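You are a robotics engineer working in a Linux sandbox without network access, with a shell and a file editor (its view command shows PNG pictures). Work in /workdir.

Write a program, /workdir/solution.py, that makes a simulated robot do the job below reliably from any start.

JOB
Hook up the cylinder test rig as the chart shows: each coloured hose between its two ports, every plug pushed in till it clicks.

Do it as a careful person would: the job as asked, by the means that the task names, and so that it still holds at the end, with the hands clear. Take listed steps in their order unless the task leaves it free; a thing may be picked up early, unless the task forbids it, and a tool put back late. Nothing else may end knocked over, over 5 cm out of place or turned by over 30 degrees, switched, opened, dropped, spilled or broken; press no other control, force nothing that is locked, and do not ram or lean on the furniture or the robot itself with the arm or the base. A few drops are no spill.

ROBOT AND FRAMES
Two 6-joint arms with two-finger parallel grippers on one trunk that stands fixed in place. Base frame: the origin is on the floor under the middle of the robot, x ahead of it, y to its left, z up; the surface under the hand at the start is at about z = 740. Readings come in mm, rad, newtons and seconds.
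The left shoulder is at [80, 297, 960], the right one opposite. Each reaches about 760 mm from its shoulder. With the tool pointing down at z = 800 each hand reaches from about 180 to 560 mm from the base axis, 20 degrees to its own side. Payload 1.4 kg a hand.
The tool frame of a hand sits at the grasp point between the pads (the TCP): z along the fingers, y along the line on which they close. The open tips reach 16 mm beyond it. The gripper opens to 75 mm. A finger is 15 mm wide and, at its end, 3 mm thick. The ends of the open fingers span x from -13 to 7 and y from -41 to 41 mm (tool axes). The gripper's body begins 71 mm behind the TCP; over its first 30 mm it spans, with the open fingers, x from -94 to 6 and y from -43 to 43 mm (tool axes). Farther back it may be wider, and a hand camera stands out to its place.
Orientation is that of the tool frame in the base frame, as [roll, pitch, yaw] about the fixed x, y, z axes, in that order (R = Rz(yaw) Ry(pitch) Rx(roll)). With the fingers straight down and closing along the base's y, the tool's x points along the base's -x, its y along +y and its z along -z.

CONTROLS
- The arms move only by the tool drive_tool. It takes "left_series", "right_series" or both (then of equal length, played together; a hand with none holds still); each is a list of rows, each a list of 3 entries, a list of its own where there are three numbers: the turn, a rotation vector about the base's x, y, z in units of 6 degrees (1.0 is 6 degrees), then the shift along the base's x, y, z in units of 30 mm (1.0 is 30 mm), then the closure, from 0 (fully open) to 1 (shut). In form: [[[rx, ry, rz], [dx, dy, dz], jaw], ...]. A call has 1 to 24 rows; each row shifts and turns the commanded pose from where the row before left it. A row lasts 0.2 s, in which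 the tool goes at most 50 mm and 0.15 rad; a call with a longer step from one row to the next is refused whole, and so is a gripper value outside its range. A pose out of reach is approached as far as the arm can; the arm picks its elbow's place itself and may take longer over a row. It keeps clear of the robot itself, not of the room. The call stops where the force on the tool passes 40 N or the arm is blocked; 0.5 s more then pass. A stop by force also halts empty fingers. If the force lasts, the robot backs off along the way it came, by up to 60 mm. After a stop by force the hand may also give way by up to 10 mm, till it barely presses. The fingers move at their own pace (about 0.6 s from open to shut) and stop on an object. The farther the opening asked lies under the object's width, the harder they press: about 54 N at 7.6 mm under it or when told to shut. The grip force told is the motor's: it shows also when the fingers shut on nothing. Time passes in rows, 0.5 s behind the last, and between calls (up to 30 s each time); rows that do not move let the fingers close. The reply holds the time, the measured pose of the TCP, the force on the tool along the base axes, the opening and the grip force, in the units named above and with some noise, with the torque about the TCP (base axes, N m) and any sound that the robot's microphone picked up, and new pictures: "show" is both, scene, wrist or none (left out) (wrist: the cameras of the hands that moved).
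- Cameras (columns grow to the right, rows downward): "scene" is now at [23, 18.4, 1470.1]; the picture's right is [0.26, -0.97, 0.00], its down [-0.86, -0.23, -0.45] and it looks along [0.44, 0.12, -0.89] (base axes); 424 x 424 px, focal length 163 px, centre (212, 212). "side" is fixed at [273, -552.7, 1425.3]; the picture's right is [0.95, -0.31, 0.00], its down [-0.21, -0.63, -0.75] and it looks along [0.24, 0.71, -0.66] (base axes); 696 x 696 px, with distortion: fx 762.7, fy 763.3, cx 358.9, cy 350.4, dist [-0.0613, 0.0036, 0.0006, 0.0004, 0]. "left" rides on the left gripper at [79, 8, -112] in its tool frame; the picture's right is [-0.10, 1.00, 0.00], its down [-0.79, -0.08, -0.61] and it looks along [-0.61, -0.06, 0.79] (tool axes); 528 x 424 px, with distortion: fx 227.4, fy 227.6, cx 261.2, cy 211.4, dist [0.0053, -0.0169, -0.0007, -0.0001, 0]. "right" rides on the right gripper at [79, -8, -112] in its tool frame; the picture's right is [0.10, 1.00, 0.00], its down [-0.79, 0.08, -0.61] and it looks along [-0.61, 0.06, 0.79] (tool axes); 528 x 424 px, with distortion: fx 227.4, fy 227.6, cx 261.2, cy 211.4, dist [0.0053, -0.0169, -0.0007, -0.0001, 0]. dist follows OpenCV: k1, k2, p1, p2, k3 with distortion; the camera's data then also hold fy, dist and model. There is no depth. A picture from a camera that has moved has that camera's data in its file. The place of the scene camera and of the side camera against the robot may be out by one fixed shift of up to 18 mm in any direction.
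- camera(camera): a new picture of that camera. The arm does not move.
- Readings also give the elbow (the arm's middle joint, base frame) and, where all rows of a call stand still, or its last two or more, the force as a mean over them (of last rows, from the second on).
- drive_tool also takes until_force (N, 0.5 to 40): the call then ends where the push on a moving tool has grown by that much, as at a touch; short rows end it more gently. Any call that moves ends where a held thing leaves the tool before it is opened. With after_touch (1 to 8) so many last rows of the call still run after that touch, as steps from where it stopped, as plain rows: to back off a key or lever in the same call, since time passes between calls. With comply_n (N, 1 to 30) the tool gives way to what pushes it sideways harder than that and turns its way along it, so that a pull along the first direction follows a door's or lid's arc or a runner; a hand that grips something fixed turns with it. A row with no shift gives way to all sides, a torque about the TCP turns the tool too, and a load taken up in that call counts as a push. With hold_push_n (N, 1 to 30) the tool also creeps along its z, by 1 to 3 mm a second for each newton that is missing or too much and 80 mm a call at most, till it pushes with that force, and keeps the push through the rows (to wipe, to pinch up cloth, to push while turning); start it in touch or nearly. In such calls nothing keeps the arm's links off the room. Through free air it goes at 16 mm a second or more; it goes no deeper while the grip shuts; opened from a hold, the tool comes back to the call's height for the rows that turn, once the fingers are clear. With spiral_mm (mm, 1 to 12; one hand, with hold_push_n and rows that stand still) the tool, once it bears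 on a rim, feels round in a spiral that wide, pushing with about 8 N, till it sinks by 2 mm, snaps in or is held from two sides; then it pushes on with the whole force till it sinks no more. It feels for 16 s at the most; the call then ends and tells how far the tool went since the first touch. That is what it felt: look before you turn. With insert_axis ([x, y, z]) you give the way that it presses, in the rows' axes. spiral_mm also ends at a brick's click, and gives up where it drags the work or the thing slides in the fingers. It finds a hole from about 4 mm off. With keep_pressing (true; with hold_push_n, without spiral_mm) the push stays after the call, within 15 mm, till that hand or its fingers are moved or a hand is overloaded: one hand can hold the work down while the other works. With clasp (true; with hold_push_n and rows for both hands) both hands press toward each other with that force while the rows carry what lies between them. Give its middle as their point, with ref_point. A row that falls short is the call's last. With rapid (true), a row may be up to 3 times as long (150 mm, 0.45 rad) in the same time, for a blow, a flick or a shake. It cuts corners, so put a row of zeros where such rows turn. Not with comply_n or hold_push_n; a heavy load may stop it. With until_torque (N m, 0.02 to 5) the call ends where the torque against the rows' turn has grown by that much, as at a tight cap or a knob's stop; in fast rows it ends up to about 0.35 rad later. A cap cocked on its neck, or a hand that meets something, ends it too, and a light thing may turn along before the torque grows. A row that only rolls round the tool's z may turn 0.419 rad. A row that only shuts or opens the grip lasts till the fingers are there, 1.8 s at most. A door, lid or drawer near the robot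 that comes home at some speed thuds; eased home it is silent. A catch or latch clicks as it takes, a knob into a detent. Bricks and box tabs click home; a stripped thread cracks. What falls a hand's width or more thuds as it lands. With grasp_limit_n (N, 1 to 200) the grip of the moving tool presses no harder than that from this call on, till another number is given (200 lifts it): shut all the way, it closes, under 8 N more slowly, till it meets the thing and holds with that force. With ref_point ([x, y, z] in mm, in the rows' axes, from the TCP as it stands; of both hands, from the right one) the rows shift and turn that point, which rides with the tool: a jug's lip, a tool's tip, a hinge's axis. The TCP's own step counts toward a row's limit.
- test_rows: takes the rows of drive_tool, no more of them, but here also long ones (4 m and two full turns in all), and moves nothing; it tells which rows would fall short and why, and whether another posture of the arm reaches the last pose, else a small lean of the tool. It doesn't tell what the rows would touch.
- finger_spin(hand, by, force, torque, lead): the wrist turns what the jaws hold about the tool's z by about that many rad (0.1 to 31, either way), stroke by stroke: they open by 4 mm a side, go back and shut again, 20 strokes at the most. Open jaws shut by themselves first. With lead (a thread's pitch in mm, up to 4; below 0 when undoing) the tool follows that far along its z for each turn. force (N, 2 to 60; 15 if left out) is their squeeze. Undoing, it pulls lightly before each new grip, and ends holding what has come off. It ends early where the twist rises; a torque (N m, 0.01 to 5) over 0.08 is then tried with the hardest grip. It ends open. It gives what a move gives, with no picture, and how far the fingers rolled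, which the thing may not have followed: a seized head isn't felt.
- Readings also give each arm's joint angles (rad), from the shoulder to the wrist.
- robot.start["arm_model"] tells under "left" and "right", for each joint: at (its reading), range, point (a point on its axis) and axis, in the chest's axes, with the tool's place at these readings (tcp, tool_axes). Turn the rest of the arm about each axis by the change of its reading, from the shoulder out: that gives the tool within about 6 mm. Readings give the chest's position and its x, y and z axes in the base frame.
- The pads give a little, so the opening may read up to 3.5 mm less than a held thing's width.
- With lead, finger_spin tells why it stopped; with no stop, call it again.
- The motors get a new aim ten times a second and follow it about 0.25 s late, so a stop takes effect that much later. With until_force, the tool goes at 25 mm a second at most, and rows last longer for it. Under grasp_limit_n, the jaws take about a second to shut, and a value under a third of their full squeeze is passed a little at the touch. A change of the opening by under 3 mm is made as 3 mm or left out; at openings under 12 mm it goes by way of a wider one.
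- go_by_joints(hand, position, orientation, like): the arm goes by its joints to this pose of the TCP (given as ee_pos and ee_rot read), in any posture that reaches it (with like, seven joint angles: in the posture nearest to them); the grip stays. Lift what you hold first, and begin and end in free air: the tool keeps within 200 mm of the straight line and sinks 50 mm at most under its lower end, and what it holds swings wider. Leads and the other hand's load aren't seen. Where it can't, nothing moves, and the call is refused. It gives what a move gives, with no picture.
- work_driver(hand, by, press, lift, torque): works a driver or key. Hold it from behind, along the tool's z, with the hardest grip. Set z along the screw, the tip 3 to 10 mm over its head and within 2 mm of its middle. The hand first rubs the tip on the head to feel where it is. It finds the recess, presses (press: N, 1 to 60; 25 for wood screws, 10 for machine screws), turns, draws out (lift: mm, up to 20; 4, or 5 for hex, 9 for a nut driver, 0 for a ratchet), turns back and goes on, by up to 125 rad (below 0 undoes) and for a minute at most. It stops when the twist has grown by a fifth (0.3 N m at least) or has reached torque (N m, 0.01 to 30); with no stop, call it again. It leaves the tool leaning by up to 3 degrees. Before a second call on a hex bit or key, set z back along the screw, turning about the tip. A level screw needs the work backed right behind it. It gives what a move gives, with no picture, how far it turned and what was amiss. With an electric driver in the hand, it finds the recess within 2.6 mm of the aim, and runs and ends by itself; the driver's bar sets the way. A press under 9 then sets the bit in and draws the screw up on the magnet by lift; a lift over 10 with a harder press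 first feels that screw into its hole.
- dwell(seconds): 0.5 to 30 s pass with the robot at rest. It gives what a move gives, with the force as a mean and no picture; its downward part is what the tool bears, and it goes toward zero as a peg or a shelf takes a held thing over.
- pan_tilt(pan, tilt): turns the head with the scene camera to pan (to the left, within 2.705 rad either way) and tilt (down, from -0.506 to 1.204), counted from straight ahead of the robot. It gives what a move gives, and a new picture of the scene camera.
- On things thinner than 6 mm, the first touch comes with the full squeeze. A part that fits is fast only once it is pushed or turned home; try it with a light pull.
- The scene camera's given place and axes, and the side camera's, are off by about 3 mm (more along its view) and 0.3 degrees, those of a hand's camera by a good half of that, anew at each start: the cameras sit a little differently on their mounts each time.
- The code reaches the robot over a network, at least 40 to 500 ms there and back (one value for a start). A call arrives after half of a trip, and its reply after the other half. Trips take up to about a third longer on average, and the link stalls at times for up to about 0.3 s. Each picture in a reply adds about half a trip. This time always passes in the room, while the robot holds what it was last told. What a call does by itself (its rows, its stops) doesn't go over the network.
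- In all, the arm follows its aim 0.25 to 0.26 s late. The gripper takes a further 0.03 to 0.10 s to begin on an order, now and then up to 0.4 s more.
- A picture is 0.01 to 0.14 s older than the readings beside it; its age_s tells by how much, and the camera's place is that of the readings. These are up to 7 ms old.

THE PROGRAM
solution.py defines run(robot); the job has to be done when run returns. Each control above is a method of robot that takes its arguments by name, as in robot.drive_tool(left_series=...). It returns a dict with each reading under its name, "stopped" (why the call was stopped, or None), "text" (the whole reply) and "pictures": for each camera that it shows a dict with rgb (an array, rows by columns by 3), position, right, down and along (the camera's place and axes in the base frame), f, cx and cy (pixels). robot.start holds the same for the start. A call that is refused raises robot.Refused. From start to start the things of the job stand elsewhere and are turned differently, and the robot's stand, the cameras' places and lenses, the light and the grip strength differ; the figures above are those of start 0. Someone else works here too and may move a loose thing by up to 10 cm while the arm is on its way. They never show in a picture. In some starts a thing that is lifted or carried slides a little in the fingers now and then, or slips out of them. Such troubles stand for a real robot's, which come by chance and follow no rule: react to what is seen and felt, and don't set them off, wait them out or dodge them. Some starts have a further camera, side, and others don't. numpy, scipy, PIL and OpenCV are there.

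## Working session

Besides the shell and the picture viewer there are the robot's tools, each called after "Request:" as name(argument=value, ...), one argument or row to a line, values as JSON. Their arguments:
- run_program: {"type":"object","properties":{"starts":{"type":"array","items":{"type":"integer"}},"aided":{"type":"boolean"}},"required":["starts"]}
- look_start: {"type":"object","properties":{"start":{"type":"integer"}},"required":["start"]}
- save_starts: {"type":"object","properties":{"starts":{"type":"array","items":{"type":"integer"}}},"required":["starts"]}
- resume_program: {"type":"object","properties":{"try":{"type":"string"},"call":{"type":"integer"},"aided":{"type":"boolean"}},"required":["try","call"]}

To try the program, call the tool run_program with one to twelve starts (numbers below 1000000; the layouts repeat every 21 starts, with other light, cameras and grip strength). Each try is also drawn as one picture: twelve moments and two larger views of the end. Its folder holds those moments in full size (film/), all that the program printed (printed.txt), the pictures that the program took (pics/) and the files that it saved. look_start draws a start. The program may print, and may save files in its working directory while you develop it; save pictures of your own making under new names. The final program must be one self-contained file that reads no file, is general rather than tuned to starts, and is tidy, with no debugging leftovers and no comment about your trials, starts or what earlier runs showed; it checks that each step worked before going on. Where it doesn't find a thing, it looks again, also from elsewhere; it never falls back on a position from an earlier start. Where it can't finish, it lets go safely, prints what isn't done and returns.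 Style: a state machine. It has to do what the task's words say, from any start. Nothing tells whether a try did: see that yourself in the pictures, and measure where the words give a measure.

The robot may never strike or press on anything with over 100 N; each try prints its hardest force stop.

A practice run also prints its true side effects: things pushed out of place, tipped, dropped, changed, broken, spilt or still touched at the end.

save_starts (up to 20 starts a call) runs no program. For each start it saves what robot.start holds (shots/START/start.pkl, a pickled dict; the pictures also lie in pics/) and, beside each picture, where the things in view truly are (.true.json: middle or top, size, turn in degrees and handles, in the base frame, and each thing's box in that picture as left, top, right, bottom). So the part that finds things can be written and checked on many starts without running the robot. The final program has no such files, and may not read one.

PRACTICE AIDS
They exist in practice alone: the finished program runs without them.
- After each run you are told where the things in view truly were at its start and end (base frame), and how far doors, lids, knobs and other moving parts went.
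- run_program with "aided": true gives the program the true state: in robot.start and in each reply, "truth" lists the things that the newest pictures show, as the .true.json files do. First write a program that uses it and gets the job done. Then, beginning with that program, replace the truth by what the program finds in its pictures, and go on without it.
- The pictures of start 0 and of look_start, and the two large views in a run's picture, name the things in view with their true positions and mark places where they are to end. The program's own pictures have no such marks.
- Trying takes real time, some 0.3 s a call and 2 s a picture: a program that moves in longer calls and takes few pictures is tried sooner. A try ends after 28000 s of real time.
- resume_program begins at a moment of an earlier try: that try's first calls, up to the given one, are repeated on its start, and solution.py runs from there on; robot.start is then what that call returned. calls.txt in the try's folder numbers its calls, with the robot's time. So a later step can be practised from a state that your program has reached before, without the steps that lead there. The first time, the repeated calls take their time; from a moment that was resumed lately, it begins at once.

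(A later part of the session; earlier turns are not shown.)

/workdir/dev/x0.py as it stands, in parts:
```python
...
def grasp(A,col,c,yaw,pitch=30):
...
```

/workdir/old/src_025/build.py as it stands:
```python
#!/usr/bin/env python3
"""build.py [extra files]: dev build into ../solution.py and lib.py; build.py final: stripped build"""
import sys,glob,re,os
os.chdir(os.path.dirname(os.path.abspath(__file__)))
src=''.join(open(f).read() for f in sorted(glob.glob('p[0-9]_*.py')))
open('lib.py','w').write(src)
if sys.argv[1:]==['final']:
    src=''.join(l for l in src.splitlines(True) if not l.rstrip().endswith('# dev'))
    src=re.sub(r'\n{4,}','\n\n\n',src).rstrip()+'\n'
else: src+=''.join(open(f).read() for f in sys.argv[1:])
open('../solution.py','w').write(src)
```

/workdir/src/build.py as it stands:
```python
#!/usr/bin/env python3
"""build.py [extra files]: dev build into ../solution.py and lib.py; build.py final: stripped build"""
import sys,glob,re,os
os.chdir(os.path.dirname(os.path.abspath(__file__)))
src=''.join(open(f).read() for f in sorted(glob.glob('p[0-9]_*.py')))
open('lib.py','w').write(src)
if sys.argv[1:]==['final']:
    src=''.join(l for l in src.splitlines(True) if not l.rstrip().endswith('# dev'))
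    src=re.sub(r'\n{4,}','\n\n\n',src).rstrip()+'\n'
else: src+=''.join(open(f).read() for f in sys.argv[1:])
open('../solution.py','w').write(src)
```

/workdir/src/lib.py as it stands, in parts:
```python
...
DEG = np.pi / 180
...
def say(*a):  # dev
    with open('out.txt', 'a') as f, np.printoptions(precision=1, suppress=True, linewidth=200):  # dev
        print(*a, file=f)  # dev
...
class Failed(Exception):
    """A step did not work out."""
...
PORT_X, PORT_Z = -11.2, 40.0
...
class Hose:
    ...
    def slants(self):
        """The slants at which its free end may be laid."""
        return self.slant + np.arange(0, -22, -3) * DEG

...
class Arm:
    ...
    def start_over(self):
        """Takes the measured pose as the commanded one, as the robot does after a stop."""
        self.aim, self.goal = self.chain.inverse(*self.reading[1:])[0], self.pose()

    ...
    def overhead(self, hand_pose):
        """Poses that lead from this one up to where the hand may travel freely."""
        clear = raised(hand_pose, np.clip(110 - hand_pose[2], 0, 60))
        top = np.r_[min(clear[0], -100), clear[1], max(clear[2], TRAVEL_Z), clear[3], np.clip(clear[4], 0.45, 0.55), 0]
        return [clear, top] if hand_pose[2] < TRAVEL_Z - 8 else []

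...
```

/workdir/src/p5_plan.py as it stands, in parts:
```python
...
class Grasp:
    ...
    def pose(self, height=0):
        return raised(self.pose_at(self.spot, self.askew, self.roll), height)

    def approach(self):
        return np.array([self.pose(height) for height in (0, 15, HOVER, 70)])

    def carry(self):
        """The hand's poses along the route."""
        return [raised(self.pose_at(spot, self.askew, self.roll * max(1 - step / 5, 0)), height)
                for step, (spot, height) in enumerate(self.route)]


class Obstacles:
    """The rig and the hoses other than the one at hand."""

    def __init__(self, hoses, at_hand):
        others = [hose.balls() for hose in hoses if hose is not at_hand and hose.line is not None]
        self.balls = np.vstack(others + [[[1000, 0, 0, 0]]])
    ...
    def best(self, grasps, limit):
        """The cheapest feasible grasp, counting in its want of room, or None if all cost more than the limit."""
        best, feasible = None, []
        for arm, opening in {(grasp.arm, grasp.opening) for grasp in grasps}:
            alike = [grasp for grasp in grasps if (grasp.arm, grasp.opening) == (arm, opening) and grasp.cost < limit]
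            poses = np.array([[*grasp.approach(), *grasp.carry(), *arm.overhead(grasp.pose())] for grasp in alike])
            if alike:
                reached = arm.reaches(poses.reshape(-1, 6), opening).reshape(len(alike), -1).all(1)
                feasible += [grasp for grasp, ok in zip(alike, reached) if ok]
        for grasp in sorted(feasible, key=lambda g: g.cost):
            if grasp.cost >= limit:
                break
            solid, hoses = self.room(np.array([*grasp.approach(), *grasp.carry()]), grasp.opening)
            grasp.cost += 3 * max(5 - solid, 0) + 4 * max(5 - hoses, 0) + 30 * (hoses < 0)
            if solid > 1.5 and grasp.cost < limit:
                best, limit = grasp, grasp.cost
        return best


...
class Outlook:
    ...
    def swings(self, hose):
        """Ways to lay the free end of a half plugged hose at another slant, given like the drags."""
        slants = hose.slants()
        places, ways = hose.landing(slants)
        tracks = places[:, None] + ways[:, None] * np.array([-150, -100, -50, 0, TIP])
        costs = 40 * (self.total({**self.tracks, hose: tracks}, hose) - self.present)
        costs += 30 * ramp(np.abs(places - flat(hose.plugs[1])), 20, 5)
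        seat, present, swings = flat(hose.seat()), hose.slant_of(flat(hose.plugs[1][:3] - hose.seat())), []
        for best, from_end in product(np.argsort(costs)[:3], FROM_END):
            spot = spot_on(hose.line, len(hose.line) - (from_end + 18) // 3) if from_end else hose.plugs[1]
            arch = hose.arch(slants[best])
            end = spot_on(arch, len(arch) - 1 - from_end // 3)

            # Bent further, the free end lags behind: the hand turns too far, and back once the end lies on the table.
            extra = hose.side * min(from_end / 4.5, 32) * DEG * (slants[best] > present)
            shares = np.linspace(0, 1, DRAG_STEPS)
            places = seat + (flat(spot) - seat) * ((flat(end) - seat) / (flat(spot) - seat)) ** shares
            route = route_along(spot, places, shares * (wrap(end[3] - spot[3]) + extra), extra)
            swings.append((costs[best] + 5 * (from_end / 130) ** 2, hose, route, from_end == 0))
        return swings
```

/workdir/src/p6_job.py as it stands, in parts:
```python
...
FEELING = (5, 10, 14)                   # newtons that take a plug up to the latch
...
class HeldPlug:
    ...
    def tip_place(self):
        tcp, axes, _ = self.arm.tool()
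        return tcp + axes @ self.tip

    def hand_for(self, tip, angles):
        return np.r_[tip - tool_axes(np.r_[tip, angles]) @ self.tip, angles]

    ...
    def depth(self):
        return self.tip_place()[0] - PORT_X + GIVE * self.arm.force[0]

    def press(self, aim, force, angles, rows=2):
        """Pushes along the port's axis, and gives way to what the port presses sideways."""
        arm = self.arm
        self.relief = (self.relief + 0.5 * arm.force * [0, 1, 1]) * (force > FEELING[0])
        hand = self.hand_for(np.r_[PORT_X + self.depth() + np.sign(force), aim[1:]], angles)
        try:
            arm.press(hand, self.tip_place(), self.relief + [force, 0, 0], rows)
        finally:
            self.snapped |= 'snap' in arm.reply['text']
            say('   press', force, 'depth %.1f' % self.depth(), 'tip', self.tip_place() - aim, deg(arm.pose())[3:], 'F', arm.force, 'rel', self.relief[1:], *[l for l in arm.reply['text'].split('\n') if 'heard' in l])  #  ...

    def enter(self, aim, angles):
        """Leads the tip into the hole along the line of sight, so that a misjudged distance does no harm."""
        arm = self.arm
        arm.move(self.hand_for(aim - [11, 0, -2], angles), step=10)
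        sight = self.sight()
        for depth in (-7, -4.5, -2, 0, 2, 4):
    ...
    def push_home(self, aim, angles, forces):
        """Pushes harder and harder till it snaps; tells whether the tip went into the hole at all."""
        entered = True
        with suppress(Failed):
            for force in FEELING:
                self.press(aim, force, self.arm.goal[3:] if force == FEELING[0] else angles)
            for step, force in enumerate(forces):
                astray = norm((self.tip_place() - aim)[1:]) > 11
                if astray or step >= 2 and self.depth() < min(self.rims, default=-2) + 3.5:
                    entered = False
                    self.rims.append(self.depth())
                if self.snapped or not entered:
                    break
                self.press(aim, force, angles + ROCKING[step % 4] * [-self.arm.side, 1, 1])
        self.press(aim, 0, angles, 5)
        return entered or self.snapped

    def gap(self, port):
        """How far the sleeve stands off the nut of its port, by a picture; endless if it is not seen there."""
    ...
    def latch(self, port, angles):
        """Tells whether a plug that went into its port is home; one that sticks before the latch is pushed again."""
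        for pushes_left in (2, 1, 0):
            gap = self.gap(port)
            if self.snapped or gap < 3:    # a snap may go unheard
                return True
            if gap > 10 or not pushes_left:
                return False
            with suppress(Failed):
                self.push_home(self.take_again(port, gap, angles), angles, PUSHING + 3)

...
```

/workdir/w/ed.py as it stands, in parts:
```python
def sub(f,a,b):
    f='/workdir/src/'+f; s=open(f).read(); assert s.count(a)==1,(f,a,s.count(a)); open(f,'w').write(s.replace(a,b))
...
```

```bash
cd /workdir/w; cat ed.py; cat > e.py <<'E'
from ed import *
sub('p5_plan.py', """            # Bent further, the free end lags behind: the hand turns too far, and back once the end lies on the table.
            extra = hose.side * min(from_end / 4.5, 32) * DEG * (slants[best] > present)
""", """            # The free end lags behind: the hand turns too far, and back once the end lies on the table.
            extra = hose.side * min(from_end / 4.5, 32) * DEG * (1 if slants[best] > present else -0.5)
""")
sub('p5_plan.py', """            poses = np.array([[*grasp.approach(), *grasp.carry(), *arm.overhead(grasp.pose())] for grasp in alike])
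            if alike:
""", """            if alike:
                poses = np.array([grasp.all_poses() for grasp in alike])
""")
sub('p5_plan.py', """                for step, (spot, height) in enumerate(self.route)]

""", """                for step, (spot, height) in enumerate(self.route)]

    def all_poses(self):
        \"\"\"The hand's poses from above the things, along the route and up again.\"\"\"
        low = [self.pose(), *self.carry()]
        return [*self.arm.overhead(low[0]), *self.approach(), *low[1:], *self.arm.overhead(low[-1])]

""")
sub('p6_job.py', """        hand = self.hand_for(np.r_[PORT_X + self.depth() + np.sign(force), aim[1:]], angles)
        try:
            arm.press(hand, self.tip_place(), self.relief + [force, 0, 0], rows)
""", """        hand, tip = self.hand_for(np.r_[PORT_X + self.depth() + np.sign(force), aim[1:]], angles), self.tip_place()
        try:
            arm.press(hand, tip, self.relief + [force, 0, 0], rows)
""")
sub('p6_job.py', """*[l for l in arm.reply['text'].split('\\n') if 'heard' in l])  # dev
""", """*[l for l in arm.reply['text'].split('\\n') if 'heard' in l])  # dev
        if force > FEELING[-1] and self.tip_place()[0] < tip[0] - 4 and -arm.force[0] < force / 2:
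            say('  SHORT gave way')  # dev
            arm.start_over()
            raise Failed(f'the {arm.name} arm gave way')
""")
sub('p6_job.py', """        self.press(aim, 0, angles, 5)
        return entered or self.snapped
""", """        with suppress(Failed):
            self.press(aim, 0, angles, 5)
        return entered or self.snapped
""")
sub('p6_job.py', """            gap = self.gap(port)
            if self.snapped or gap < 3:    # a snap may go unheard
""", """            gap = 0 if self.snapped else self.gap(port)    # a snap may go unheard
            if gap < 3:
""")
E
python3 e.py; cd ../src; ./build.py; sed -n '/def push_home/,/def gap/p' p6_job.py; cd ../w; timeout 500 python3 sim.py 4 19 20 2>&1 | tail -12 | cut -c1-250
```

```text
def sub(f,a,b):
    f='/workdir/src/'+f; s=open(f).read(); assert s.count(a)==1,(f,a,s.count(a)); open(f,'w').write(s.replace(a,b))
def cut(f,a,b,new):
    f='/workdir/src/'+f; s=open(f).read(); i=s.index(a); j=s.index(b,i) if b else len(s); open(f,'w').write(s[:i]+new+s[j:])
    def push_home(self, aim, angles, forces):
        """Pushes harder and harder till it snaps; tells whether the tip went into the hole at all."""
        entered = True
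        with suppress(Failed):
            for force in FEELING:
                self.press(aim, force, self.arm.goal[3:] if force == FEELING[0] else angles)
            for step, force in enumerate(forces):
                astray = norm((self.tip_place() - aim)[1:]) > 11
                if astray or step >= 2 and self.depth() < min(self.rims, default=-2) + 3.5:
                    entered = False
                    self.rims.append(self.depth())
                if self.snapped or not entered:
                    break
                self.press(aim, force, angles + ROCKING[step % 4] * [-self.arm.side, 1, 1])
        with suppress(Failed):
            self.press(aim, 0, angles, 5)
        return entered or self.snapped

    def gap(self, port):
4 (440, 46) 6  r2/97r-7 b1/52 G1:15 gS/126 G2r7 b2/52 Y1r-21:33 yS/72r-20 Y2r-7 B1 B2r-7:10 R1 rS/192 R2r-7:14 17s
19 (490, -54) 4  r1/0 G1 G2 y1/127r7 y2/52 Y1 Y2 B1r21:31 bS/99 B2 R1 R2 16s
20 (440, -54) 8  g2/97 r1/52r-7 G1 gS/192 G2r7 y1/154 Y1 yS/72r-20 Y2r-7 b2/0 B1 bS/129 B2 R1 rS/126 R2r-7:14 19s
18
```

Request:
run_program(
  starts=[106,108,110,111,115,117,120,121,122,105,107,112],
)

```text
start 106: the program ran to its end; ended at 876 s after 433 calls; force stops 0; side effects: none; picture: runs/026_start106/film.png
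truly, at the start (base frame, mm): red air hose middle [339.0, 100.0, 744.0]; red hose plug middle [278.0, 243.0, 747.0], turned -160.0 degrees; red hose plug middle [399.0, -44.0, 749.0], turned 9.0 degrees; yellow air hose middle [476.0, 101.0, 746.0]; yellow hose plug middle [419.0, 246.0, 747.0], turned 25.0 degrees; yellow hose plug middle [524.0, -47.0, 748.0], turned -167.0 degrees; green air hose middle [361.0, -12.0, 747.0]; green hose plug middle [372.0, 143.0, 748.0], turned -2.0 degrees; green hose plug middle [356.0, -168.0, 748.0], turned 175.0 degrees; blue air hose middle [446.0, 79.0, 744.0]; blue hose plug middle [515.0, 289.0, 747.0], turned -20.0 degrees; blue hose plug middle [385.0, -133.0, 748.0], turned 169.0 degrees; steel tyre middle [453.0, -320.0, 752.0], turned -90.0 degrees; teal mailer right inner wall middle [383.0, 456.0, 741.0], turned to 0.0 degrees (shut 90.0, open 0.0); teal mailer right wall top middle [383.0, 485.0, 741.0], turned to 0.0 degrees (shut 90.0, open 0.0); flanged inner race middle [398.0, -400.0, 758.0], turned -90.0 degrees
truly, at the end (base frame, mm): red air hose middle [435.0, 275.0, 773.0]; red hose plug middle [519.0, 310.0, 782.0], turned -104.0 degrees; yellow air hose middle [435.0, 139.0, 775.0]; yellow hose plug middle [519.0, 175.0, 782.0], turned 90.0 degrees; yellow hose plug middle [519.0, 95.0, 782.0], turned 89.0 degrees; green air hose middle [435.0, -35.0, 773.0]; green hose plug middle [519.0, -1.0, 782.0], turned 95.0 degrees; green hose plug middle [519.0, -81.0, 782.0], turned 76.0 degrees; blue air hose middle [416.0, -61.0, 764.0]; blue hose plug middle [519.0, 47.0, 782.0], turned -83.0 degrees; blue hose plug middle [519.0, -181.0, 782.0], turned -82.0 degrees; teal mailer right front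 ear middle [301.0, 520.0, 741.0], turned to -0.0 degrees (shut 90.0, open 0.0); teal mailer right outer wall middle [383.0, 515.0, 741.0], turned to -0.0 degrees (shut 90.0, open 0.0); teal mailer right wall top middle [383.0, 485.0, 741.0], turned to 0.0 degrees (shut 90.0, open 0.0); teal mailer right inner wall middle [383.0, 456.0, 741.0], turned to 0.0 degrees (shut 90.0, open 0.0); teal mailer front wall middle [300.0, 635.0, 741.0], turned to 0.0 degrees (shut 90.0, open 0.0)
truly, parts that move: teal mailer right inner wall turns from 90 (shut) to 0 (open) degrees: 0 at the start, 0 to 0 on the way, 0 at the end; teal mailer right wall top turns from 90 (shut) to 0 (open) degrees: 0 at the start, 0 to 0 on the way, 0 at the end; teal mailer right front ear turns from 90 (shut) to 0 (open) degrees: -0 at the start, -0 to -0 on the way, -0 at the end; teal mailer right outer wall turns from 90 (shut) to 0 (open) degrees: -0 at the start, -0 to -0 on the way, -0 at the end; teal mailer right back ear turns from 90 (shut) to 0 (open) degrees: 0 at the start, 0 to 0 on the way, 0 at the end; teal mailer right lid wing turns from 90 (shut) to 0 (open) degrees: 0 at the start, 0 to 0 on the way, 0 at the end; teal mailer front wall turns from 90 (shut) to 0 (open) degrees: 0 at the start, 0 to 0 on the way, 0 at the end

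start 108: the program ran to its end; ended at 759 s after 442 calls; force stops 0; side effects: none; picture: runs/026_start108/film.png
truly, at the start (base frame, mm): red air hose middle [296.0, 5.0, 744.0]; red hose plug middle [245.0, 153.0, 747.0], turned 13.0 degrees; red hose plug middle [348.0, -142.0, 747.0], turned 16.0 degrees; yellow air hose middle [403.0, -181.0, 747.0]; yellow hose plug middle [332.0, -43.0, 748.0], turned -154.0 degrees; yellow hose plug middle [455.0, -328.0, 747.0], turned 19.0 degrees; green air hose middle [256.0, -189.0, 744.0]; green hose plug middle [220.0, -38.0, 747.0], turned -169.0 degrees; green hose plug middle [292.0, -341.0, 747.0], turned 13.0 degrees; blue air hose middle [409.0, -148.0, 744.0]; blue hose plug middle [461.0, 67.0, 747.0], turned -16.0 degrees; blue hose plug middle [358.0, -363.0, 747.0], turned -26.0 degrees; steel tyre middle [403.0, -470.0, 752.0], turned -90.0 degrees; teal mailer right inner wall middle [333.0, 306.0, 741.0], turned to 0.0 degrees (shut 90.0, open 0.0); teal mailer right wall top middle [333.0, 335.0, 741.0], turned to 0.0 degrees (shut 90.0, open 0.0); flanged inner race middle [348.0, -550.0, 758.0], turned -90.0 degrees
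truly, at the end (base frame, mm): red air hose middle [385.0, 125.0, 774.0]; red hose plug middle [469.0, 160.0, 782.0], turned 105.0 degrees; red hose plug middle [469.0, 80.0, 782.0], turned 86.0 degrees; yellow air hose middle [384.0, -21.0, 780.0]; yellow hose plug middle [469.0, 25.0, 782.0], turned 83.0 degrees; yellow hose plug middle [469.0, -55.0, 782.0], turned -97.0 degrees; green air hose middle [385.0, -186.0, 774.0]; green hose plug middle [469.0, -151.0, 782.0], turned 91.0 degrees; green hose plug middle [469.0, -231.0, 782.0], turned -78.0 degrees; blue air hose middle [366.0, -212.0, 762.0]; blue hose plug middle [469.0, -103.0, 782.0], turned 94.0 degrees; blue hose plug middle [469.0, -331.0, 782.0], turned 83.0 degrees; flanged inner race middle [348.0, -550.0, 758.0], turned -90.0 degrees; teal mailer middle [333.0, 485.0, 741.0], turned -90.0 degrees; teal mailer front wall middle [250.0, 485.0, 741.0], turned to 0.0 degrees (shut 90.0, open 0.0); teal mailer left outer wall middle [333.0, 605.0, 741.0], turned to -0.0 degrees (shut 90.0, open 0.0)
truly, parts that move: teal mailer right inner wall turns from 90 (shut) to 0 (open) degrees: 0 at the start, 0 to 0 on the way, 0 at the end; teal mailer right wall top turns from 90 (shut) to 0 (open) degrees: 0 at the start, 0 to 0 on the way, 0 at the end; teal mailer front wall turns from 90 (shut) to 0 (open) degrees: 0 at the start, 0 to 0 on the way, 0 at the end; teal mailer left outer wall turns from 90 (shut) to 0 (open) degrees: -0 at the start, -0 to -0 on the way, -0 at the end; teal mailer left front ear turns from 90 (shut) to 0 (open) degrees: -0 at the start, -0 to -0 on the way, -0 at the end; teal mailer right back ear turns from 90 (shut) to 0 (open) degrees: 0 at the start, 0 to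 0 on the way, 0 at the end; teal mailer right outer wall turns from 90 (shut) to 0 (open) degrees: -0 at the start, -0 to -0 on the way, -0 at the end

start 110: the program ran to its end; ended at 757 s after 414 calls; force stops 0; side effects: none; picture: runs/026_start110/film.png
truly, at the start (base frame, mm): red air hose middle [380.0, 21.0, 744.0]; red hose plug middle [357.0, 175.0, 747.0], turned -173.0 degrees; red hose plug middle [415.0, -131.0, 747.0], turned 16.0 degrees; yellow air hose middle [491.0, -13.0, 744.0]; yellow hose plug middle [471.0, 142.0, 747.0], turned 7.0 degrees; yellow hose plug middle [510.0, -168.0, 747.0], turned -173.0 degrees; green air hose middle [456.0, -142.0, 744.0]; green hose plug middle [441.0, 14.0, 747.0], turned -179.0 degrees; green hose plug middle [471.0, -297.0, 747.0], turned 6.0 degrees; blue air hose middle [379.0, -109.0, 746.0]; blue hose plug middle [446.0, 100.0, 748.0], turned -18.0 degrees; blue hose plug middle [356.0, -327.0, 747.0], turned -178.0 degrees; teal mailer right front ear middle [301.0, 420.0, 741.0], turned to -0.0 degrees (shut 90.0, open 0.0); teal mailer front wall middle [300.0, 535.0, 741.0], turned to 0.0 degrees (shut 90.0, open 0.0); teal mailer right outer wall middle [383.0, 415.0, 741.0], turned to -0.0 degrees (shut 90.0, open 0.0); teal mailer right wall top middle [383.0, 385.0, 741.0], turned to 0.0 degrees (shut 90.0, open 0.0)
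truly, at the end (base frame, mm): red air hose middle [435.0, 175.0, 773.0]; red hose plug middle [519.0, 210.0, 782.0], turned -105.0 degrees; red hose plug middle [519.0, 130.0, 781.0], turned 75.0 degrees; yellow air hose middle [435.0, 40.0, 773.0]; yellow hose plug middle [519.0, 75.0, 782.0], turned 93.0 degrees; yellow hose plug middle [519.0, -5.0, 781.0], turned 84.0 degrees; green air hose middle [435.0, -136.0, 773.0]; green hose plug middle [519.0, -101.0, 782.0], turned -97.0 degrees; green hose plug middle [519.0, -181.0, 782.0], turned -89.0 degrees; blue air hose middle [416.0, -162.0, 762.0]; blue hose plug middle [519.0, -53.0, 782.0], turned -108.0 degrees; blue hose plug middle [519.0, -281.0, 782.0], turned -83.0 degrees; teal mailer front wall middle [300.0, 535.0, 741.0], turned to 0.0 degrees (shut 90.0, open 0.0); teal mailer middle [383.0, 535.0, 741.0], turned -90.0 degrees; teal mailer right front ear middle [301.0, 420.0, 741.0], turned to -0.0 degrees (shut 90.0, open 0.0); flanged inner race middle [398.0, -500.0, 758.0], turned -90.0 degrees
truly, parts that move: teal mailer right front ear turns from 90 (shut) to 0 (open) degrees: -0 at the start, -0 to -0 on the way, -0 at the end; teal mailer front wall turns from 90 (shut) to 0 (open) degrees: 0 at the start, 0 to 0 on the way, 0 at the end; teal mailer right outer wall turns from 90 (shut) to 0 (open) degrees: -0 at the start, -0 to -0 on the way, -0 at the end; teal mailer right wall top turns from 90 (shut) to 0 (open) degrees: 0 at the start, 0 to 0 on the way, 0 at the end; teal mailer right inner wall turns from 90 (shut) to 0 (open) degrees: 0 at the start, 0 to 0 on the way, 0 at the end; teal mailer left front ear turns from 90 (shut) to 0 (open) degrees: -0 at the start,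 -0 to -0 on the way, -0 at the end; teal mailer right back ear turns from 90 (shut) to 0 (open) degrees: 0 at the start, 0 to 0 on the way, 0 at the end; teal mailer right lid wing turns from 90 (shut) to 0 (open) degrees: 0 at the start, 0 to 0 on the way, 0 at the end

start 111: the program ran to its end; ended at 802 s after 456 calls; force stops 0; side effects: none; picture: runs/026_start111/film.png
truly, at the start (base frame, mm): red air hose middle [439.0, 187.0, 744.0]; red hose plug middle [431.0, 342.0, 747.0], turned 3.0 degrees; red hose plug middle [443.0, 31.0, 747.0], turned 180.0 degrees; yellow air hose middle [371.0, 27.0, 744.0]; yellow hose plug middle [406.0, 179.0, 747.0], turned -11.0 degrees; yellow hose plug middle [322.0, -120.0, 747.0], turned 157.0 degrees; green air hose middle [255.0, -26.0, 744.0]; green hose plug middle [286.0, 127.0, 747.0], turned 164.0 degrees; green hose plug middle [225.0, -179.0, 747.0], turned -11.0 degrees; blue air hose middle [346.0, 76.0, 747.0]; blue hose plug middle [331.0, 290.0, 748.0], turned 170.0 degrees; blue hose plug middle [437.0, -120.0, 747.0], turned 40.0 degrees; teal mailer right inner wall middle [333.0, 406.0, 741.0], turned to 0.0 degrees (shut 90.0, open 0.0); teal mailer right wall top middle [333.0, 435.0, 741.0], turned to 0.0 degrees (shut 90.0, open 0.0); teal mailer right outer wall middle [333.0, 465.0, 741.0], turned to -0.0 degrees (shut 90.0, open 0.0); teal mailer right front ear middle [251.0, 470.0, 741.0], turned to -0.0 degrees (shut 90.0, open 0.0)
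truly, at the end (base frame, mm): red air hose middle [385.0, 224.0, 773.0]; red hose plug middle [469.0, 260.0, 782.0], turned -98.0 degrees; red hose plug middle [469.0, 180.0, 782.0], turned -28.0 degrees; yellow air hose middle [385.0, 89.0, 773.0]; yellow hose plug middle [469.0, 125.0, 782.0], turned -92.0 degrees; yellow hose plug middle [469.0, 45.0, 781.0], turned -81.0 degrees; green air hose middle [385.0, -86.0, 774.0]; green hose plug middle [469.0, -51.0, 782.0], turned -95.0 degrees; green hose plug middle [469.0, -131.0, 782.0], turned -89.0 degrees; blue air hose middle [366.0, -113.0, 763.0]; blue hose plug middle [469.0, -3.0, 782.0], turned -98.0 degrees; blue hose plug middle [469.0, -231.0, 782.0], turned -89.0 degrees; teal mailer right outer wall middle [333.0, 465.0, 741.0], turned to -0.0 degrees (shut 90.0, open 0.0); teal mailer right front ear middle [251.0, 470.0, 741.0], turned to -0.0 degrees (shut 90.0, open 0.0); flanged inner race middle [348.0, -450.0, 758.0], turned -90.0 degrees; teal mailer middle [333.0, 585.0, 741.0], turned -90.0 degrees
truly, parts that move: teal mailer right inner wall turns from 90 (shut) to 0 (open) degrees: 0 at the start, 0 to 0 on the way, 0 at the end; teal mailer right wall top turns from 90 (shut) to 0 (open) degrees: 0 at the start, 0 to 0 on the way, 0 at the end; teal mailer right outer wall turns from 90 (shut) to 0 (open) degrees: -0 at the start, -0 to -0 on the way, -0 at the end; teal mailer right front ear turns from 90 (shut) to 0 (open) degrees: -0 at the start, -0 to -0 on the way, -0 at the end; teal mailer front wall turns from 90 (shut) to 0 (open) degrees: 0 at the start, 0 to 0 on the way, 0 at the end; teal mailer right back ear turns from 90 (shut) to 0 (open) degrees: 0 at the start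, 0 to 0 on the way, 0 at the end

start 115: the program ran to its end; ended at 721 s after 431 calls; force stops 0; side effects: none; picture: runs/026_start115/film.png
truly, at the start (base frame, mm): red air hose middle [397.0, 29.0, 744.0]; red hose plug middle [433.0, 180.0, 747.0], turned -13.0 degrees; red hose plug middle [360.0, -123.0, 747.0], turned -12.0 degrees; yellow air hose middle [481.0, -164.0, 744.0]; yellow hose plug middle [478.0, -8.0, 747.0], turned 1.0 degrees; yellow hose plug middle [485.0, -320.0, 747.0], turned -180.0 degrees; green air hose middle [289.0, -96.0, 744.0]; green hose plug middle [307.0, 59.0, 747.0], turned 171.0 degrees; green hose plug middle [271.0, -251.0, 747.0], turned -6.0 degrees; blue air hose middle [441.0, -80.0, 744.0]; blue hose plug middle [506.0, 132.0, 747.0], turned -18.0 degrees; blue hose plug middle [376.0, -291.0, 747.0], turned -18.0 degrees; teal mailer right inner wall middle [383.0, 306.0, 741.0], turned to 0.0 degrees (shut 90.0, open 0.0); teal mailer right wall top middle [383.0, 335.0, 741.0], turned to 0.0 degrees (shut 90.0, open 0.0); teal mailer right front ear middle [301.0, 370.0, 741.0], turned to -0.0 degrees (shut 90.0, open 0.0); teal mailer right outer wall middle [383.0, 365.0, 741.0], turned to -0.0 degrees (shut 90.0, open 0.0)
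truly, at the end (base frame, mm): red air hose middle [435.0, 126.0, 773.0]; red hose plug middle [519.0, 160.0, 782.0], turned -103.0 degrees; red hose plug middle [519.0, 80.0, 781.0], turned 81.0 degrees; yellow air hose middle [435.0, -11.0, 774.0]; yellow hose plug middle [519.0, 25.0, 782.0], turned 90.0 degrees; yellow hose plug middle [519.0, -55.0, 782.0], turned 88.0 degrees; green air hose middle [434.0, -186.0, 774.0]; green hose plug middle [519.0, -151.0, 782.0], turned 91.0 degrees; green hose plug middle [519.0, -231.0, 782.0], turned 90.0 degrees; blue air hose middle [416.0, -211.0, 762.0]; blue hose plug middle [519.0, -103.0, 782.0], turned -129.0 degrees; blue hose plug middle [519.0, -331.0, 782.0], turned -80.0 degrees; teal mailer front wall middle [300.0, 485.0, 741.0], turned to 0.0 degrees (shut 90.0, open 0.0); teal mailer left front ear middle [301.0, 600.0, 741.0], turned to -0.0 degrees (shut 90.0, open 0.0); flanged inner race middle [398.0, -550.0, 758.0], turned -90.0 degrees; teal mailer middle [383.0, 485.0, 741.0], turned -90.0 degrees
truly, parts that move: teal mailer right inner wall turns from 90 (shut) to 0 (open) degrees: 0 at the start, 0 to 0 on the way, 0 at the end; teal mailer right wall top turns from 90 (shut) to 0 (open) degrees: 0 at the start, 0 to 0 on the way, 0 at the end; teal mailer right front ear turns from 90 (shut) to 0 (open) degrees: -0 at the start, -0 to -0 on the way, -0 at the end; teal mailer right outer wall turns from 90 (shut) to 0 (open) degrees: -0 at the start, -0 to -0 on the way, -0 at the end; teal mailer front wall turns from 90 (shut) to 0 (open) degrees: 0 at the start, 0 to 0 on the way, 0 at the end; teal mailer left front ear turns from 90 (shut) to 0 (open) degrees: -0 at the start, -0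 to -0 on the way, -0 at the end; teal mailer left outer wall turns from 90 (shut) to 0 (open) degrees: -0 at the start, -0 to -0 on the way, -0 at the end; teal mailer right back ear turns from 90 (shut) to 0 (open) degrees: 0 at the start, 0 to 0 on the way, 0 at the end

start 117: the program ran to its end; ended at 816 s after 428 calls; force stops 0; side effects: none; picture: runs/026_start117/film.png
truly, at the start (base frame, mm): red air hose middle [274.0, 52.0, 747.0]; red hose plug middle [325.0, 199.0, 748.0], turned 163.0 degrees; red hose plug middle [203.0, -86.0, 747.0], turned -30.0 degrees; yellow air hose middle [435.0, 51.0, 744.0]; yellow hose plug middle [441.0, 207.0, 747.0], turned -2.0 degrees; yellow hose plug middle [430.0, -105.0, 747.0], turned 177.0 degrees; green air hose middle [282.0, -60.0, 744.0]; green hose plug middle [249.0, 92.0, 747.0], turned -170.0 degrees; green hose plug middle [321.0, -211.0, 747.0], turned 14.0 degrees; blue air hose middle [375.0, 109.0, 744.0]; blue hose plug middle [400.0, 328.0, 747.0], turned -7.0 degrees; blue hose plug middle [350.0, -111.0, 747.0], turned -7.0 degrees; teal mailer right inner wall middle [333.0, 406.0, 741.0], turned to 0.0 degrees (shut 90.0, open 0.0); teal mailer right wall top middle [333.0, 435.0, 741.0], turned to 0.0 degrees (shut 90.0, open 0.0); steel tyre middle [403.0, -370.0, 752.0], turned -90.0 degrees; teal mailer right outer wall middle [333.0, 465.0, 741.0], turned to -0.0 degrees (shut 90.0, open 0.0)
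truly, at the end (base frame, mm): red air hose middle [385.0, 225.0, 774.0]; red hose plug middle [469.0, 260.0, 782.0], turned -106.0 degrees; red hose plug middle [469.0, 180.0, 782.0], turned 82.0 degrees; yellow air hose middle [385.0, 88.0, 775.0]; yellow hose plug middle [469.0, 125.0, 782.0], turned 90.0 degrees; yellow hose plug middle [469.0, 45.0, 782.0], turned 90.0 degrees; green air hose middle [385.0, -85.0, 773.0]; green hose plug middle [469.0, -51.0, 782.0], turned 99.0 degrees; green hose plug middle [469.0, -131.0, 782.0], turned -82.0 degrees; blue air hose middle [366.0, -113.0, 763.0]; blue hose plug middle [469.0, -3.0, 782.0], turned -104.0 degrees; blue hose plug middle [469.0, -231.0, 782.0], turned -88.0 degrees; teal mailer right outer wall middle [333.0, 465.0, 741.0], turned to -0.0 degrees (shut 90.0, open 0.0); teal mailer right front ear middle [251.0, 470.0, 741.0], turned to -0.0 degrees (shut 90.0, open 0.0); teal mailer middle [333.0, 585.0, 741.0], turned -90.0 degrees; flanged inner race middle [348.0, -450.0, 758.0], turned -90.0 degrees
truly, parts that move: teal mailer right inner wall turns from 90 (shut) to 0 (open) degrees: 0 at the start, 0 to 0 on the way, 0 at the end; teal mailer right wall top turns from 90 (shut) to 0 (open) degrees: 0 at the start, 0 to 0 on the way, 0 at the end; teal mailer right outer wall turns from 90 (shut) to 0 (open) degrees: -0 at the start, -0 to -0 on the way, -0 at the end; teal mailer right front ear turns from 90 (shut) to 0 (open) degrees: -0 at the start, -0 to -0 on the way, -0 at the end; teal mailer front wall turns from 90 (shut) to 0 (open) degrees: 0 at the start, 0 to 0 on the way, 0 at the end; teal mailer right back ear turns from 90 (shut) to 0 (open) degrees: 0 at the start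, 0 to 0 on the way, 0 at the end

start 120: the program ran to its end; ended at 943 s after 518 calls; force stops 0; side effects: none; picture: runs/026_start120/film.png
truly, at the start (base frame, mm): red air hose middle [368.0, -18.0, 744.0]; red hose plug middle [364.0, 138.0, 747.0], turned 2.0 degrees; red hose plug middle [372.0, -174.0, 747.0], turned 3.0 degrees; yellow air hose middle [498.0, -74.0, 744.0]; yellow hose plug middle [494.0, 82.0, 747.0], turned 1.0 degrees; yellow hose plug middle [503.0, -230.0, 747.0], turned -179.0 degrees; green air hose middle [312.0, -89.0, 744.0]; green hose plug middle [288.0, 65.0, 747.0], turned -173.0 degrees; green hose plug middle [336.0, -243.0, 747.0], turned 9.0 degrees; blue air hose middle [427.0, -176.0, 744.0]; blue hose plug middle [418.0, 45.0, 747.0], turned 2.0 degrees; blue hose plug middle [437.0, -397.0, 747.0], turned 2.0 degrees; teal mailer right inner wall middle [383.0, 306.0, 741.0], turned to 0.0 degrees (shut 90.0, open 0.0); steel tyre middle [453.0, -470.0, 752.0], turned -90.0 degrees; teal mailer right wall top middle [383.0, 335.0, 741.0], turned to 0.0 degrees (shut 90.0, open 0.0); teal mailer right front ear middle [301.0, 370.0, 741.0], turned to -0.0 degrees (shut 90.0, open 0.0)
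truly, at the end (base frame, mm): red air hose middle [435.0, 125.0, 773.0]; red hose plug middle [519.0, 160.0, 782.0], turned 142.0 degrees; red hose plug middle [519.0, 80.0, 782.0], turned 83.0 degrees; yellow air hose middle [435.0, -12.0, 775.0]; yellow hose plug middle [519.0, 25.0, 782.0], turned 90.0 degrees; yellow hose plug middle [519.0, -55.0, 782.0], turned 89.0 degrees; green air hose middle [435.0, -186.0, 773.0]; green hose plug middle [519.0, -151.0, 782.0], turned 98.0 degrees; green hose plug middle [519.0, -231.0, 782.0], turned -82.0 degrees; blue air hose middle [416.0, -212.0, 763.0]; blue hose plug middle [519.0, -103.0, 782.0], turned 96.0 degrees; blue hose plug middle [519.0, -331.0, 782.0], turned 87.0 degrees; teal mailer front wall middle [300.0, 485.0, 741.0], turned to 0.0 degrees (shut 90.0, open 0.0); teal mailer left front ear middle [301.0, 600.0, 741.0], turned to -0.0 degrees (shut 90.0, open 0.0); teal mailer middle [383.0, 485.0, 741.0], turned -90.0 degrees; flanged inner race middle [398.0, -550.0, 758.0], turned -90.0 degrees
truly, parts that move: teal mailer right inner wall turns from 90 (shut) to 0 (open) degrees: 0 at the start, 0 to 0 on the way, 0 at the end; teal mailer right wall top turns from 90 (shut) to 0 (open) degrees: 0 at the start, 0 to 0 on the way, 0 at the end; teal mailer right front ear turns from 90 (shut) to 0 (open) degrees: -0 at the start, -0 to -0 on the way, -0 at the end; teal mailer front wall turns from 90 (shut) to 0 (open) degrees: 0 at the start, 0 to 0 on the way, 0 at the end; teal mailer left front ear turns from 90 (shut) to 0 (open) degrees: -0 at the start, -0 to -0 on the way, -0 at the end; teal mailer left outer wall turns from 90 (shut) to 0 (open) degrees: -0 at the start, -0 to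 -0 on the way, -0 at the end; teal mailer right outer wall turns from 90 (shut) to 0 (open) degrees: -0 at the start, -0 to -0 on the way, -0 at the end; teal mailer right back ear turns from 90 (shut) to 0 (open) degrees: 0 at the start, 0 to 0 on the way, 0 at the end

start 121: the program ran to its end; ended at 765 s after 424 calls; force stops 0; side effects: none; picture: runs/026_start121/film.png
truly, at the start (base frame, mm): red air hose middle [415.0, 126.0, 746.0]; red hose plug middle [451.0, 278.0, 747.0], turned 166.0 degrees; red hose plug middle [369.0, -23.0, 748.0], turned -1.0 degrees; yellow air hose middle [481.0, -8.0, 744.0]; yellow hose plug middle [487.0, 148.0, 747.0], turned -2.0 degrees; yellow hose plug middle [475.0, -164.0, 747.0], turned 177.0 degrees; green air hose middle [295.0, -94.0, 744.0]; green hose plug middle [326.0, 59.0, 747.0], turned 166.0 degrees; green hose plug middle [265.0, -247.0, 747.0], turned -11.0 degrees; blue air hose middle [408.0, 2.0, 744.0]; blue hose plug middle [381.0, 221.0, 747.0], turned -172.0 degrees; blue hose plug middle [439.0, -217.0, 747.0], turned 7.0 degrees; teal mailer right inner wall middle [383.0, 356.0, 741.0], turned to 0.0 degrees (shut 90.0, open 0.0); teal mailer right wall top middle [383.0, 385.0, 741.0], turned to 0.0 degrees (shut 90.0, open 0.0); steel tyre middle [453.0, -420.0, 752.0], turned -90.0 degrees; teal mailer right front ear middle [301.0, 420.0, 741.0], turned to -0.0 degrees (shut 90.0, open 0.0)
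truly, at the end (base frame, mm): red air hose middle [435.0, 169.0, 778.0]; red hose plug middle [519.0, 210.0, 782.0], turned -90.0 degrees; yellow air hose middle [435.0, 40.0, 774.0]; yellow hose plug middle [519.0, 75.0, 782.0], turned 95.0 degrees; yellow hose plug middle [519.0, -5.0, 782.0], turned 87.0 degrees; green air hose middle [435.0, -135.0, 773.0]; green hose plug middle [519.0, -101.0, 782.0], turned 99.0 degrees; green hose plug middle [519.0, -181.0, 782.0], turned -88.0 degrees; blue air hose middle [416.0, -162.0, 763.0]; blue hose plug middle [519.0, -53.0, 782.0], turned 97.0 degrees; blue hose plug middle [519.0, -281.0, 782.0], turned 76.0 degrees; teal mailer front wall middle [300.0, 535.0, 741.0], turned to 0.0 degrees (shut 90.0, open 0.0); teal mailer middle [383.0, 535.0, 741.0], turned -90.0 degrees; flanged inner race middle [398.0, -500.0, 758.0], turned -90.0 degrees; teal mailer right front ear middle [301.0, 420.0, 741.0], turned to -0.0 degrees (shut 90.0, open 0.0); teal mailer right outer wall middle [383.0, 415.0, 741.0], turned to -0.0 degrees (shut 90.0, open 0.0)
truly, parts that move: teal mailer right inner wall turns from 90 (shut) to 0 (open) degrees: 0 at the start, 0 to 0 on the way, 0 at the end; teal mailer right wall top turns from 90 (shut) to 0 (open) degrees: 0 at the start, 0 to 0 on the way, 0 at the end; teal mailer right front ear turns from 90 (shut) to 0 (open) degrees: -0 at the start, -0 to -0 on the way, -0 at the end; teal mailer front wall turns from 90 (shut) to 0 (open) degrees: 0 at the start, 0 to 0 on the way, 0 at the end; teal mailer right outer wall turns from 90 (shut) to 0 (open) degrees: -0 at the start, -0 to -0 on the way, -0 at the end; teal mailer left front ear turns from 90 (shut) to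 0 (open) degrees: -0 at the start, -0 to -0 on the way, -0 at the end; teal mailer right back ear turns from 90 (shut) to 0 (open) degrees: 0 at the start, 0 to 0 on the way, 0 at the end

start 122: the program ran to its end; ended at 748 s after 437 calls; force stops 0; side effects: none; picture: runs/026_start122/film.png
truly, at the start (base frame, mm): red air hose middle [390.0, 224.0, 744.0]; red hose plug middle [405.0, 379.0, 747.0], turned -5.0 degrees; red hose plug middle [376.0, 68.0, 747.0], turned -4.0 degrees; yellow air hose middle [497.0, 187.0, 744.0]; yellow hose plug middle [515.0, 342.0, 747.0], turned -7.0 degrees; yellow hose plug middle [479.0, 32.0, 747.0], turned 172.0 degrees; green air hose middle [312.0, 112.0, 744.0]; green hose plug middle [329.0, 267.0, 747.0], turned 172.0 degrees; green hose plug middle [296.0, -43.0, 747.0], turned -6.0 degrees; blue air hose middle [458.0, 28.0, 744.0]; blue hose plug middle [423.0, 246.0, 747.0], turned 8.0 degrees; blue hose plug middle [493.0, -190.0, 747.0], turned 9.0 degrees; steel tyre middle [453.0, -270.0, 752.0], turned -90.0 degrees; teal mailer right inner wall middle [383.0, 506.0, 741.0], turned to 0.0 degrees (shut 90.0, open 0.0); flanged inner race middle [398.0, -350.0, 758.0], turned -90.0 degrees; teal mailer right wall top middle [383.0, 535.0, 741.0], turned to 0.0 degrees (shut 90.0, open 0.0)
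truly, at the end (base frame, mm): red air hose middle [435.0, 325.0, 773.0]; red hose plug middle [519.0, 360.0, 782.0], turned 103.0 degrees; red hose plug middle [519.0, 280.0, 781.0], turned 82.0 degrees; yellow air hose middle [434.0, 184.0, 777.0]; yellow hose plug middle [519.0, 225.0, 782.0], turned 90.0 degrees; yellow hose plug middle [519.0, 145.0, 781.0], turned 91.0 degrees; green air hose middle [435.0, 14.0, 773.0]; green hose plug middle [519.0, 49.0, 782.0], turned 136.0 degrees; green hose plug middle [519.0, -31.0, 782.0], turned -83.0 degrees; blue air hose middle [416.0, -11.0, 763.0]; blue hose plug middle [519.0, 97.0, 782.0], turned -93.0 degrees; blue hose plug middle [519.0, -131.0, 782.0], turned -87.0 degrees; teal mailer right front ear middle [301.0, 570.0, 741.0], turned to -0.0 degrees (shut 90.0, open 0.0); teal mailer right wall top middle [383.0, 535.0, 741.0], turned to 0.0 degrees (shut 90.0, open 0.0); teal mailer right inner wall middle [383.0, 506.0, 741.0], turned to 0.0 degrees (shut 90.0, open 0.0); teal mailer right outer wall middle [383.0, 565.0, 741.0], turned to -0.0 degrees (shut 90.0, open 0.0)
truly, parts that move: teal mailer right inner wall turns from 90 (shut) to 0 (open) degrees: 0 at the start, 0 to 0 on the way, 0 at the end; teal mailer right wall top turns from 90 (shut) to 0 (open) degrees: 0 at the start, 0 to 0 on the way, 0 at the end; teal mailer right front ear turns from 90 (shut) to 0 (open) degrees: -0 at the start, -0 to -0 on the way, -0 at the end; teal mailer right outer wall turns from 90 (shut) to 0 (open) degrees: -0 at the start, -0 to -0 on the way, -0 at the end; teal mailer right back ear turns from 90 (shut) to 0 (open) degrees: 0 at the start, 0 to 0 on the way, 0 at the end; teal mailer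 right lid wing turns from 90 (shut) to 0 (open) degrees: 0 at the start, 0 to 0 on the way, 0 at the end

start 105: the program ran to its end; ended at 798 s after 458 calls; force stops 0; side effects: none; picture: runs/026_start105/film.png
truly, at the start (base frame, mm): red air hose middle [399.0, 262.0, 748.0]; red hose plug middle [338.0, 406.0, 747.0], turned -158.0 degrees; red hose plug middle [454.0, 116.0, 748.0], turned 22.0 degrees; yellow air hose middle [423.0, 89.0, 744.0]; yellow hose plug middle [349.0, 226.0, 747.0], turned -146.0 degrees; yellow hose plug middle [475.0, -57.0, 747.0], turned 15.0 degrees; green air hose middle [248.0, 41.0, 744.0]; green hose plug middle [235.0, 197.0, 747.0], turned -178.0 degrees; green hose plug middle [260.0, -114.0, 747.0], turned 5.0 degrees; blue air hose middle [378.0, 49.0, 746.0]; blue hose plug middle [462.0, 247.0, 748.0], turned -33.0 degrees; blue hose plug middle [368.0, -168.0, 748.0], turned -171.0 degrees; teal mailer right inner wall middle [333.0, 506.0, 741.0], turned to 0.0 degrees (shut 90.0, open 0.0); steel tyre middle [403.0, -270.0, 752.0], turned -90.0 degrees; teal mailer right wall top middle [333.0, 535.0, 741.0], turned to 0.0 degrees (shut 90.0, open 0.0); teal mailer right outer wall middle [333.0, 565.0, 741.0], turned to -0.0 degrees (shut 90.0, open 0.0)
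truly, at the end (base frame, mm): red air hose middle [384.0, 315.0, 779.0]; red hose plug middle [469.0, 360.0, 782.0], turned 89.0 degrees; red hose plug middle [469.0, 280.0, 782.0], turned 92.0 degrees; yellow air hose middle [385.0, 183.0, 778.0]; yellow hose plug middle [469.0, 225.0, 782.0], turned -90.0 degrees; yellow hose plug middle [469.0, 145.0, 782.0], turned -90.0 degrees; green air hose middle [384.0, 13.0, 774.0]; green hose plug middle [469.0, 49.0, 782.0], turned 91.0 degrees; green hose plug middle [469.0, -31.0, 782.0], turned 90.0 degrees; blue air hose middle [366.0, -12.0, 763.0]; blue hose plug middle [469.0, 97.0, 782.0], turned 118.0 degrees; blue hose plug middle [469.0, -131.0, 782.0], turned -87.0 degrees; teal mailer right wall top middle [333.0, 535.0, 741.0], turned to 0.0 degrees (shut 90.0, open 0.0); teal mailer right inner wall middle [333.0, 506.0, 741.0], turned to 0.0 degrees (shut 90.0, open 0.0); teal mailer right outer wall middle [333.0, 565.0, 741.0], turned to -0.0 degrees (shut 90.0, open 0.0); teal mailer right front ear middle [251.0, 570.0, 741.0], turned to -0.0 degrees (shut 90.0, open 0.0)
truly, parts that move: teal mailer right inner wall turns from 90 (shut) to 0 (open) degrees: 0 at the start, 0 to 0 on the way, 0 at the end; teal mailer right wall top turns from 90 (shut) to 0 (open) degrees: 0 at the start, 0 to 0 on the way, 0 at the end; teal mailer right outer wall turns from 90 (shut) to 0 (open) degrees: -0 at the start, -0 to -0 on the way, -0 at the end; teal mailer right front ear turns from 90 (shut) to 0 (open) degrees: -0 at the start, -0 to -0 on the way, -0 at the end; teal mailer right back ear turns from 90 (shut) to 0 (open) degrees: 0 at the start, 0 to 0 on the way, 0 at the end

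start 107: the program ran to its end; ended at 893 s after 436 calls; force stops 0; side effects: none; picture: runs/026_start107/film.png
truly, at the start (base frame, mm): red air hose middle [464.0, 155.0, 746.0]; red hose plug middle [419.0, 305.0, 747.0], turned -166.0 degrees; red hose plug middle [517.0, 8.0, 748.0], turned 40.0 degrees; yellow air hose middle [500.0, 66.0, 746.0]; yellow hose plug middle [501.0, 222.0, 748.0], turned 0.0 degrees; yellow hose plug middle [510.0, -90.0, 748.0], turned -177.0 degrees; green air hose middle [359.0, -126.0, 744.0]; green hose plug middle [342.0, 29.0, 747.0], turned -176.0 degrees; green hose plug middle [376.0, -281.0, 747.0], turned 6.0 degrees; blue air hose middle [472.0, -25.0, 744.0]; blue hose plug middle [426.0, 191.0, 747.0], turned 9.0 degrees; blue hose plug middle [519.0, -241.0, 747.0], turned 10.0 degrees; steel tyre middle [453.0, -370.0, 752.0], turned -90.0 degrees; teal mailer right inner wall middle [383.0, 406.0, 741.0], turned to 0.0 degrees (shut 90.0, open 0.0)
truly, at the end (base frame, mm): red air hose middle [435.0, 225.0, 773.0]; red hose plug middle [519.0, 260.0, 782.0], turned -102.0 degrees; red hose plug middle [519.0, 180.0, 782.0], turned 80.0 degrees; yellow air hose middle [435.0, 89.0, 773.0]; yellow hose plug middle [519.0, 125.0, 782.0], turned -97.0 degrees; yellow hose plug middle [519.0, 45.0, 782.0], turned -3.0 degrees; green air hose middle [435.0, -85.0, 773.0]; green hose plug middle [519.0, -51.0, 782.0], turned 96.0 degrees; green hose plug middle [519.0, -131.0, 782.0], turned 85.0 degrees; blue air hose middle [416.0, -113.0, 762.0]; blue hose plug middle [519.0, -3.0, 782.0], turned 97.0 degrees; blue hose plug middle [519.0, -231.0, 782.0], turned -88.0 degrees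; teal mailer right front ear middle [301.0, 470.0, 741.0], turned to -0.0 degrees (shut 90.0, open 0.0); teal mailer front wall middle [300.0, 585.0, 741.0], turned to 0.0 degrees (shut 90.0, open 0.0); flanged inner race middle [398.0, -450.0, 758.0], turned -90.0 degrees; teal mailer right outer wall middle [383.0, 465.0, 741.0], turned to -0.0 degrees (shut 90.0, open 0.0)
truly, parts that move: teal mailer right inner wall turns from 90 (shut) to 0 (open) degrees: 0 at the start, 0 to 0 on the way, 0 at the end; teal mailer right front ear turns from 90 (shut) to 0 (open) degrees: -0 at the start, -0 to -0 on the way, -0 at the end; teal mailer right outer wall turns from 90 (shut) to 0 (open) degrees: -0 at the start, -0 to -0 on the way, -0 at the end; teal mailer front wall turns from 90 (shut) to 0 (open) degrees: 0 at the start, 0 to 0 on the way, 0 at the end; teal mailer right wall top turns from 90 (shut) to 0 (open) degrees: 0 at the start, 0 to 0 on the way, 0 at the end; teal mailer right back ear turns from 90 (shut) to 0 (open) degrees: 0 at the start, 0 to 0 on the way, 0 at the end

start 112: the program ran to its end; ended at 697 s after 404 calls; force stops 0; side effects: none; picture: runs/026_start112/film.png
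truly, at the start (base frame, mm): red air hose middle [472.0, 47.0, 744.0]; red hose plug middle [473.0, 203.0, 747.0], turned 0.0 degrees; red hose plug middle [472.0, -109.0, 747.0], turned 2.0 degrees; yellow air hose middle [383.0, -64.0, 744.0]; yellow hose plug middle [427.0, 86.0, 747.0], turned -17.0 degrees; yellow hose plug middle [339.0, -214.0, 747.0], turned 163.0 degrees; green air hose middle [257.0, 12.0, 744.0]; green hose plug middle [283.0, 166.0, 747.0], turned 168.0 degrees; green hose plug middle [231.0, -142.0, 747.0], turned -9.0 degrees; blue air hose middle [338.0, -61.0, 744.0]; blue hose plug middle [375.0, 157.0, 747.0], turned -10.0 degrees; blue hose plug middle [300.0, -279.0, 747.0], turned -10.0 degrees; steel tyre middle [403.0, -370.0, 752.0], turned -90.0 degrees; flanged inner race middle [348.0, -450.0, 758.0], turned -90.0 degrees; teal mailer right inner wall middle [333.0, 406.0, 741.0], turned to 0.0 degrees (shut 90.0, open 0.0); brass cage middle [448.0, -455.0, 749.0], turned -80.0 degrees
truly, at the end (base frame, mm): red air hose middle [472.0, 47.0, 744.0]; red hose plug middle [473.0, 203.0, 747.0], turned 0.0 degrees; red hose plug middle [472.0, -109.0, 747.0], turned 2.0 degrees; yellow air hose middle [385.0, 90.0, 773.0]; yellow hose plug middle [469.0, 125.0, 782.0], turned -93.0 degrees; yellow hose plug middle [469.0, 45.0, 781.0], turned 77.0 degrees; green air hose middle [385.0, -86.0, 773.0]; green hose plug middle [469.0, -51.0, 782.0], turned 92.0 degrees; green hose plug middle [469.0, -131.0, 782.0], turned 84.0 degrees; blue air hose middle [366.0, -111.0, 761.0]; blue hose plug middle [469.0, -3.0, 781.0], turned 108.0 degrees; blue hose plug middle [469.0, -231.0, 782.0], turned 77.0 degrees;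 flanged inner race middle [348.0, -450.0, 758.0], turned -90.0 degrees; teal mailer right front ear middle [251.0, 470.0, 741.0], turned to -0.0 degrees (shut 90.0, open 0.0); teal mailer right outer wall middle [333.0, 465.0, 741.0], turned to -0.0 degrees (shut 90.0, open 0.0); teal mailer front wall middle [250.0, 585.0, 741.0], turned to 0.0 degrees (shut 90.0, open 0.0)
truly, parts that move: teal mailer right inner wall turns from 90 (shut) to 0 (open) degrees: 0 at the start, 0 to 0 on the way, 0 at the end; teal mailer right outer wall turns from 90 (shut) to 0 (open) degrees: -0 at the start, -0 to -0 on the way, -0 at the end; teal mailer right front ear turns from 90 (shut) to 0 (open) degrees: -0 at the start, -0 to -0 on the way, -0 at the end; teal mailer right wall top turns from 90 (shut) to 0 (open) degrees: 0 at the start, 0 to 0 on the way, 0 at the end; teal mailer front wall turns from 90 (shut) to 0 (open) degrees: 0 at the start, 0 to 0 on the way, 0 at the end
Not done: the red hose is not plugged into port AIR.
Not done: the red hose is not plugged into port IN.
```

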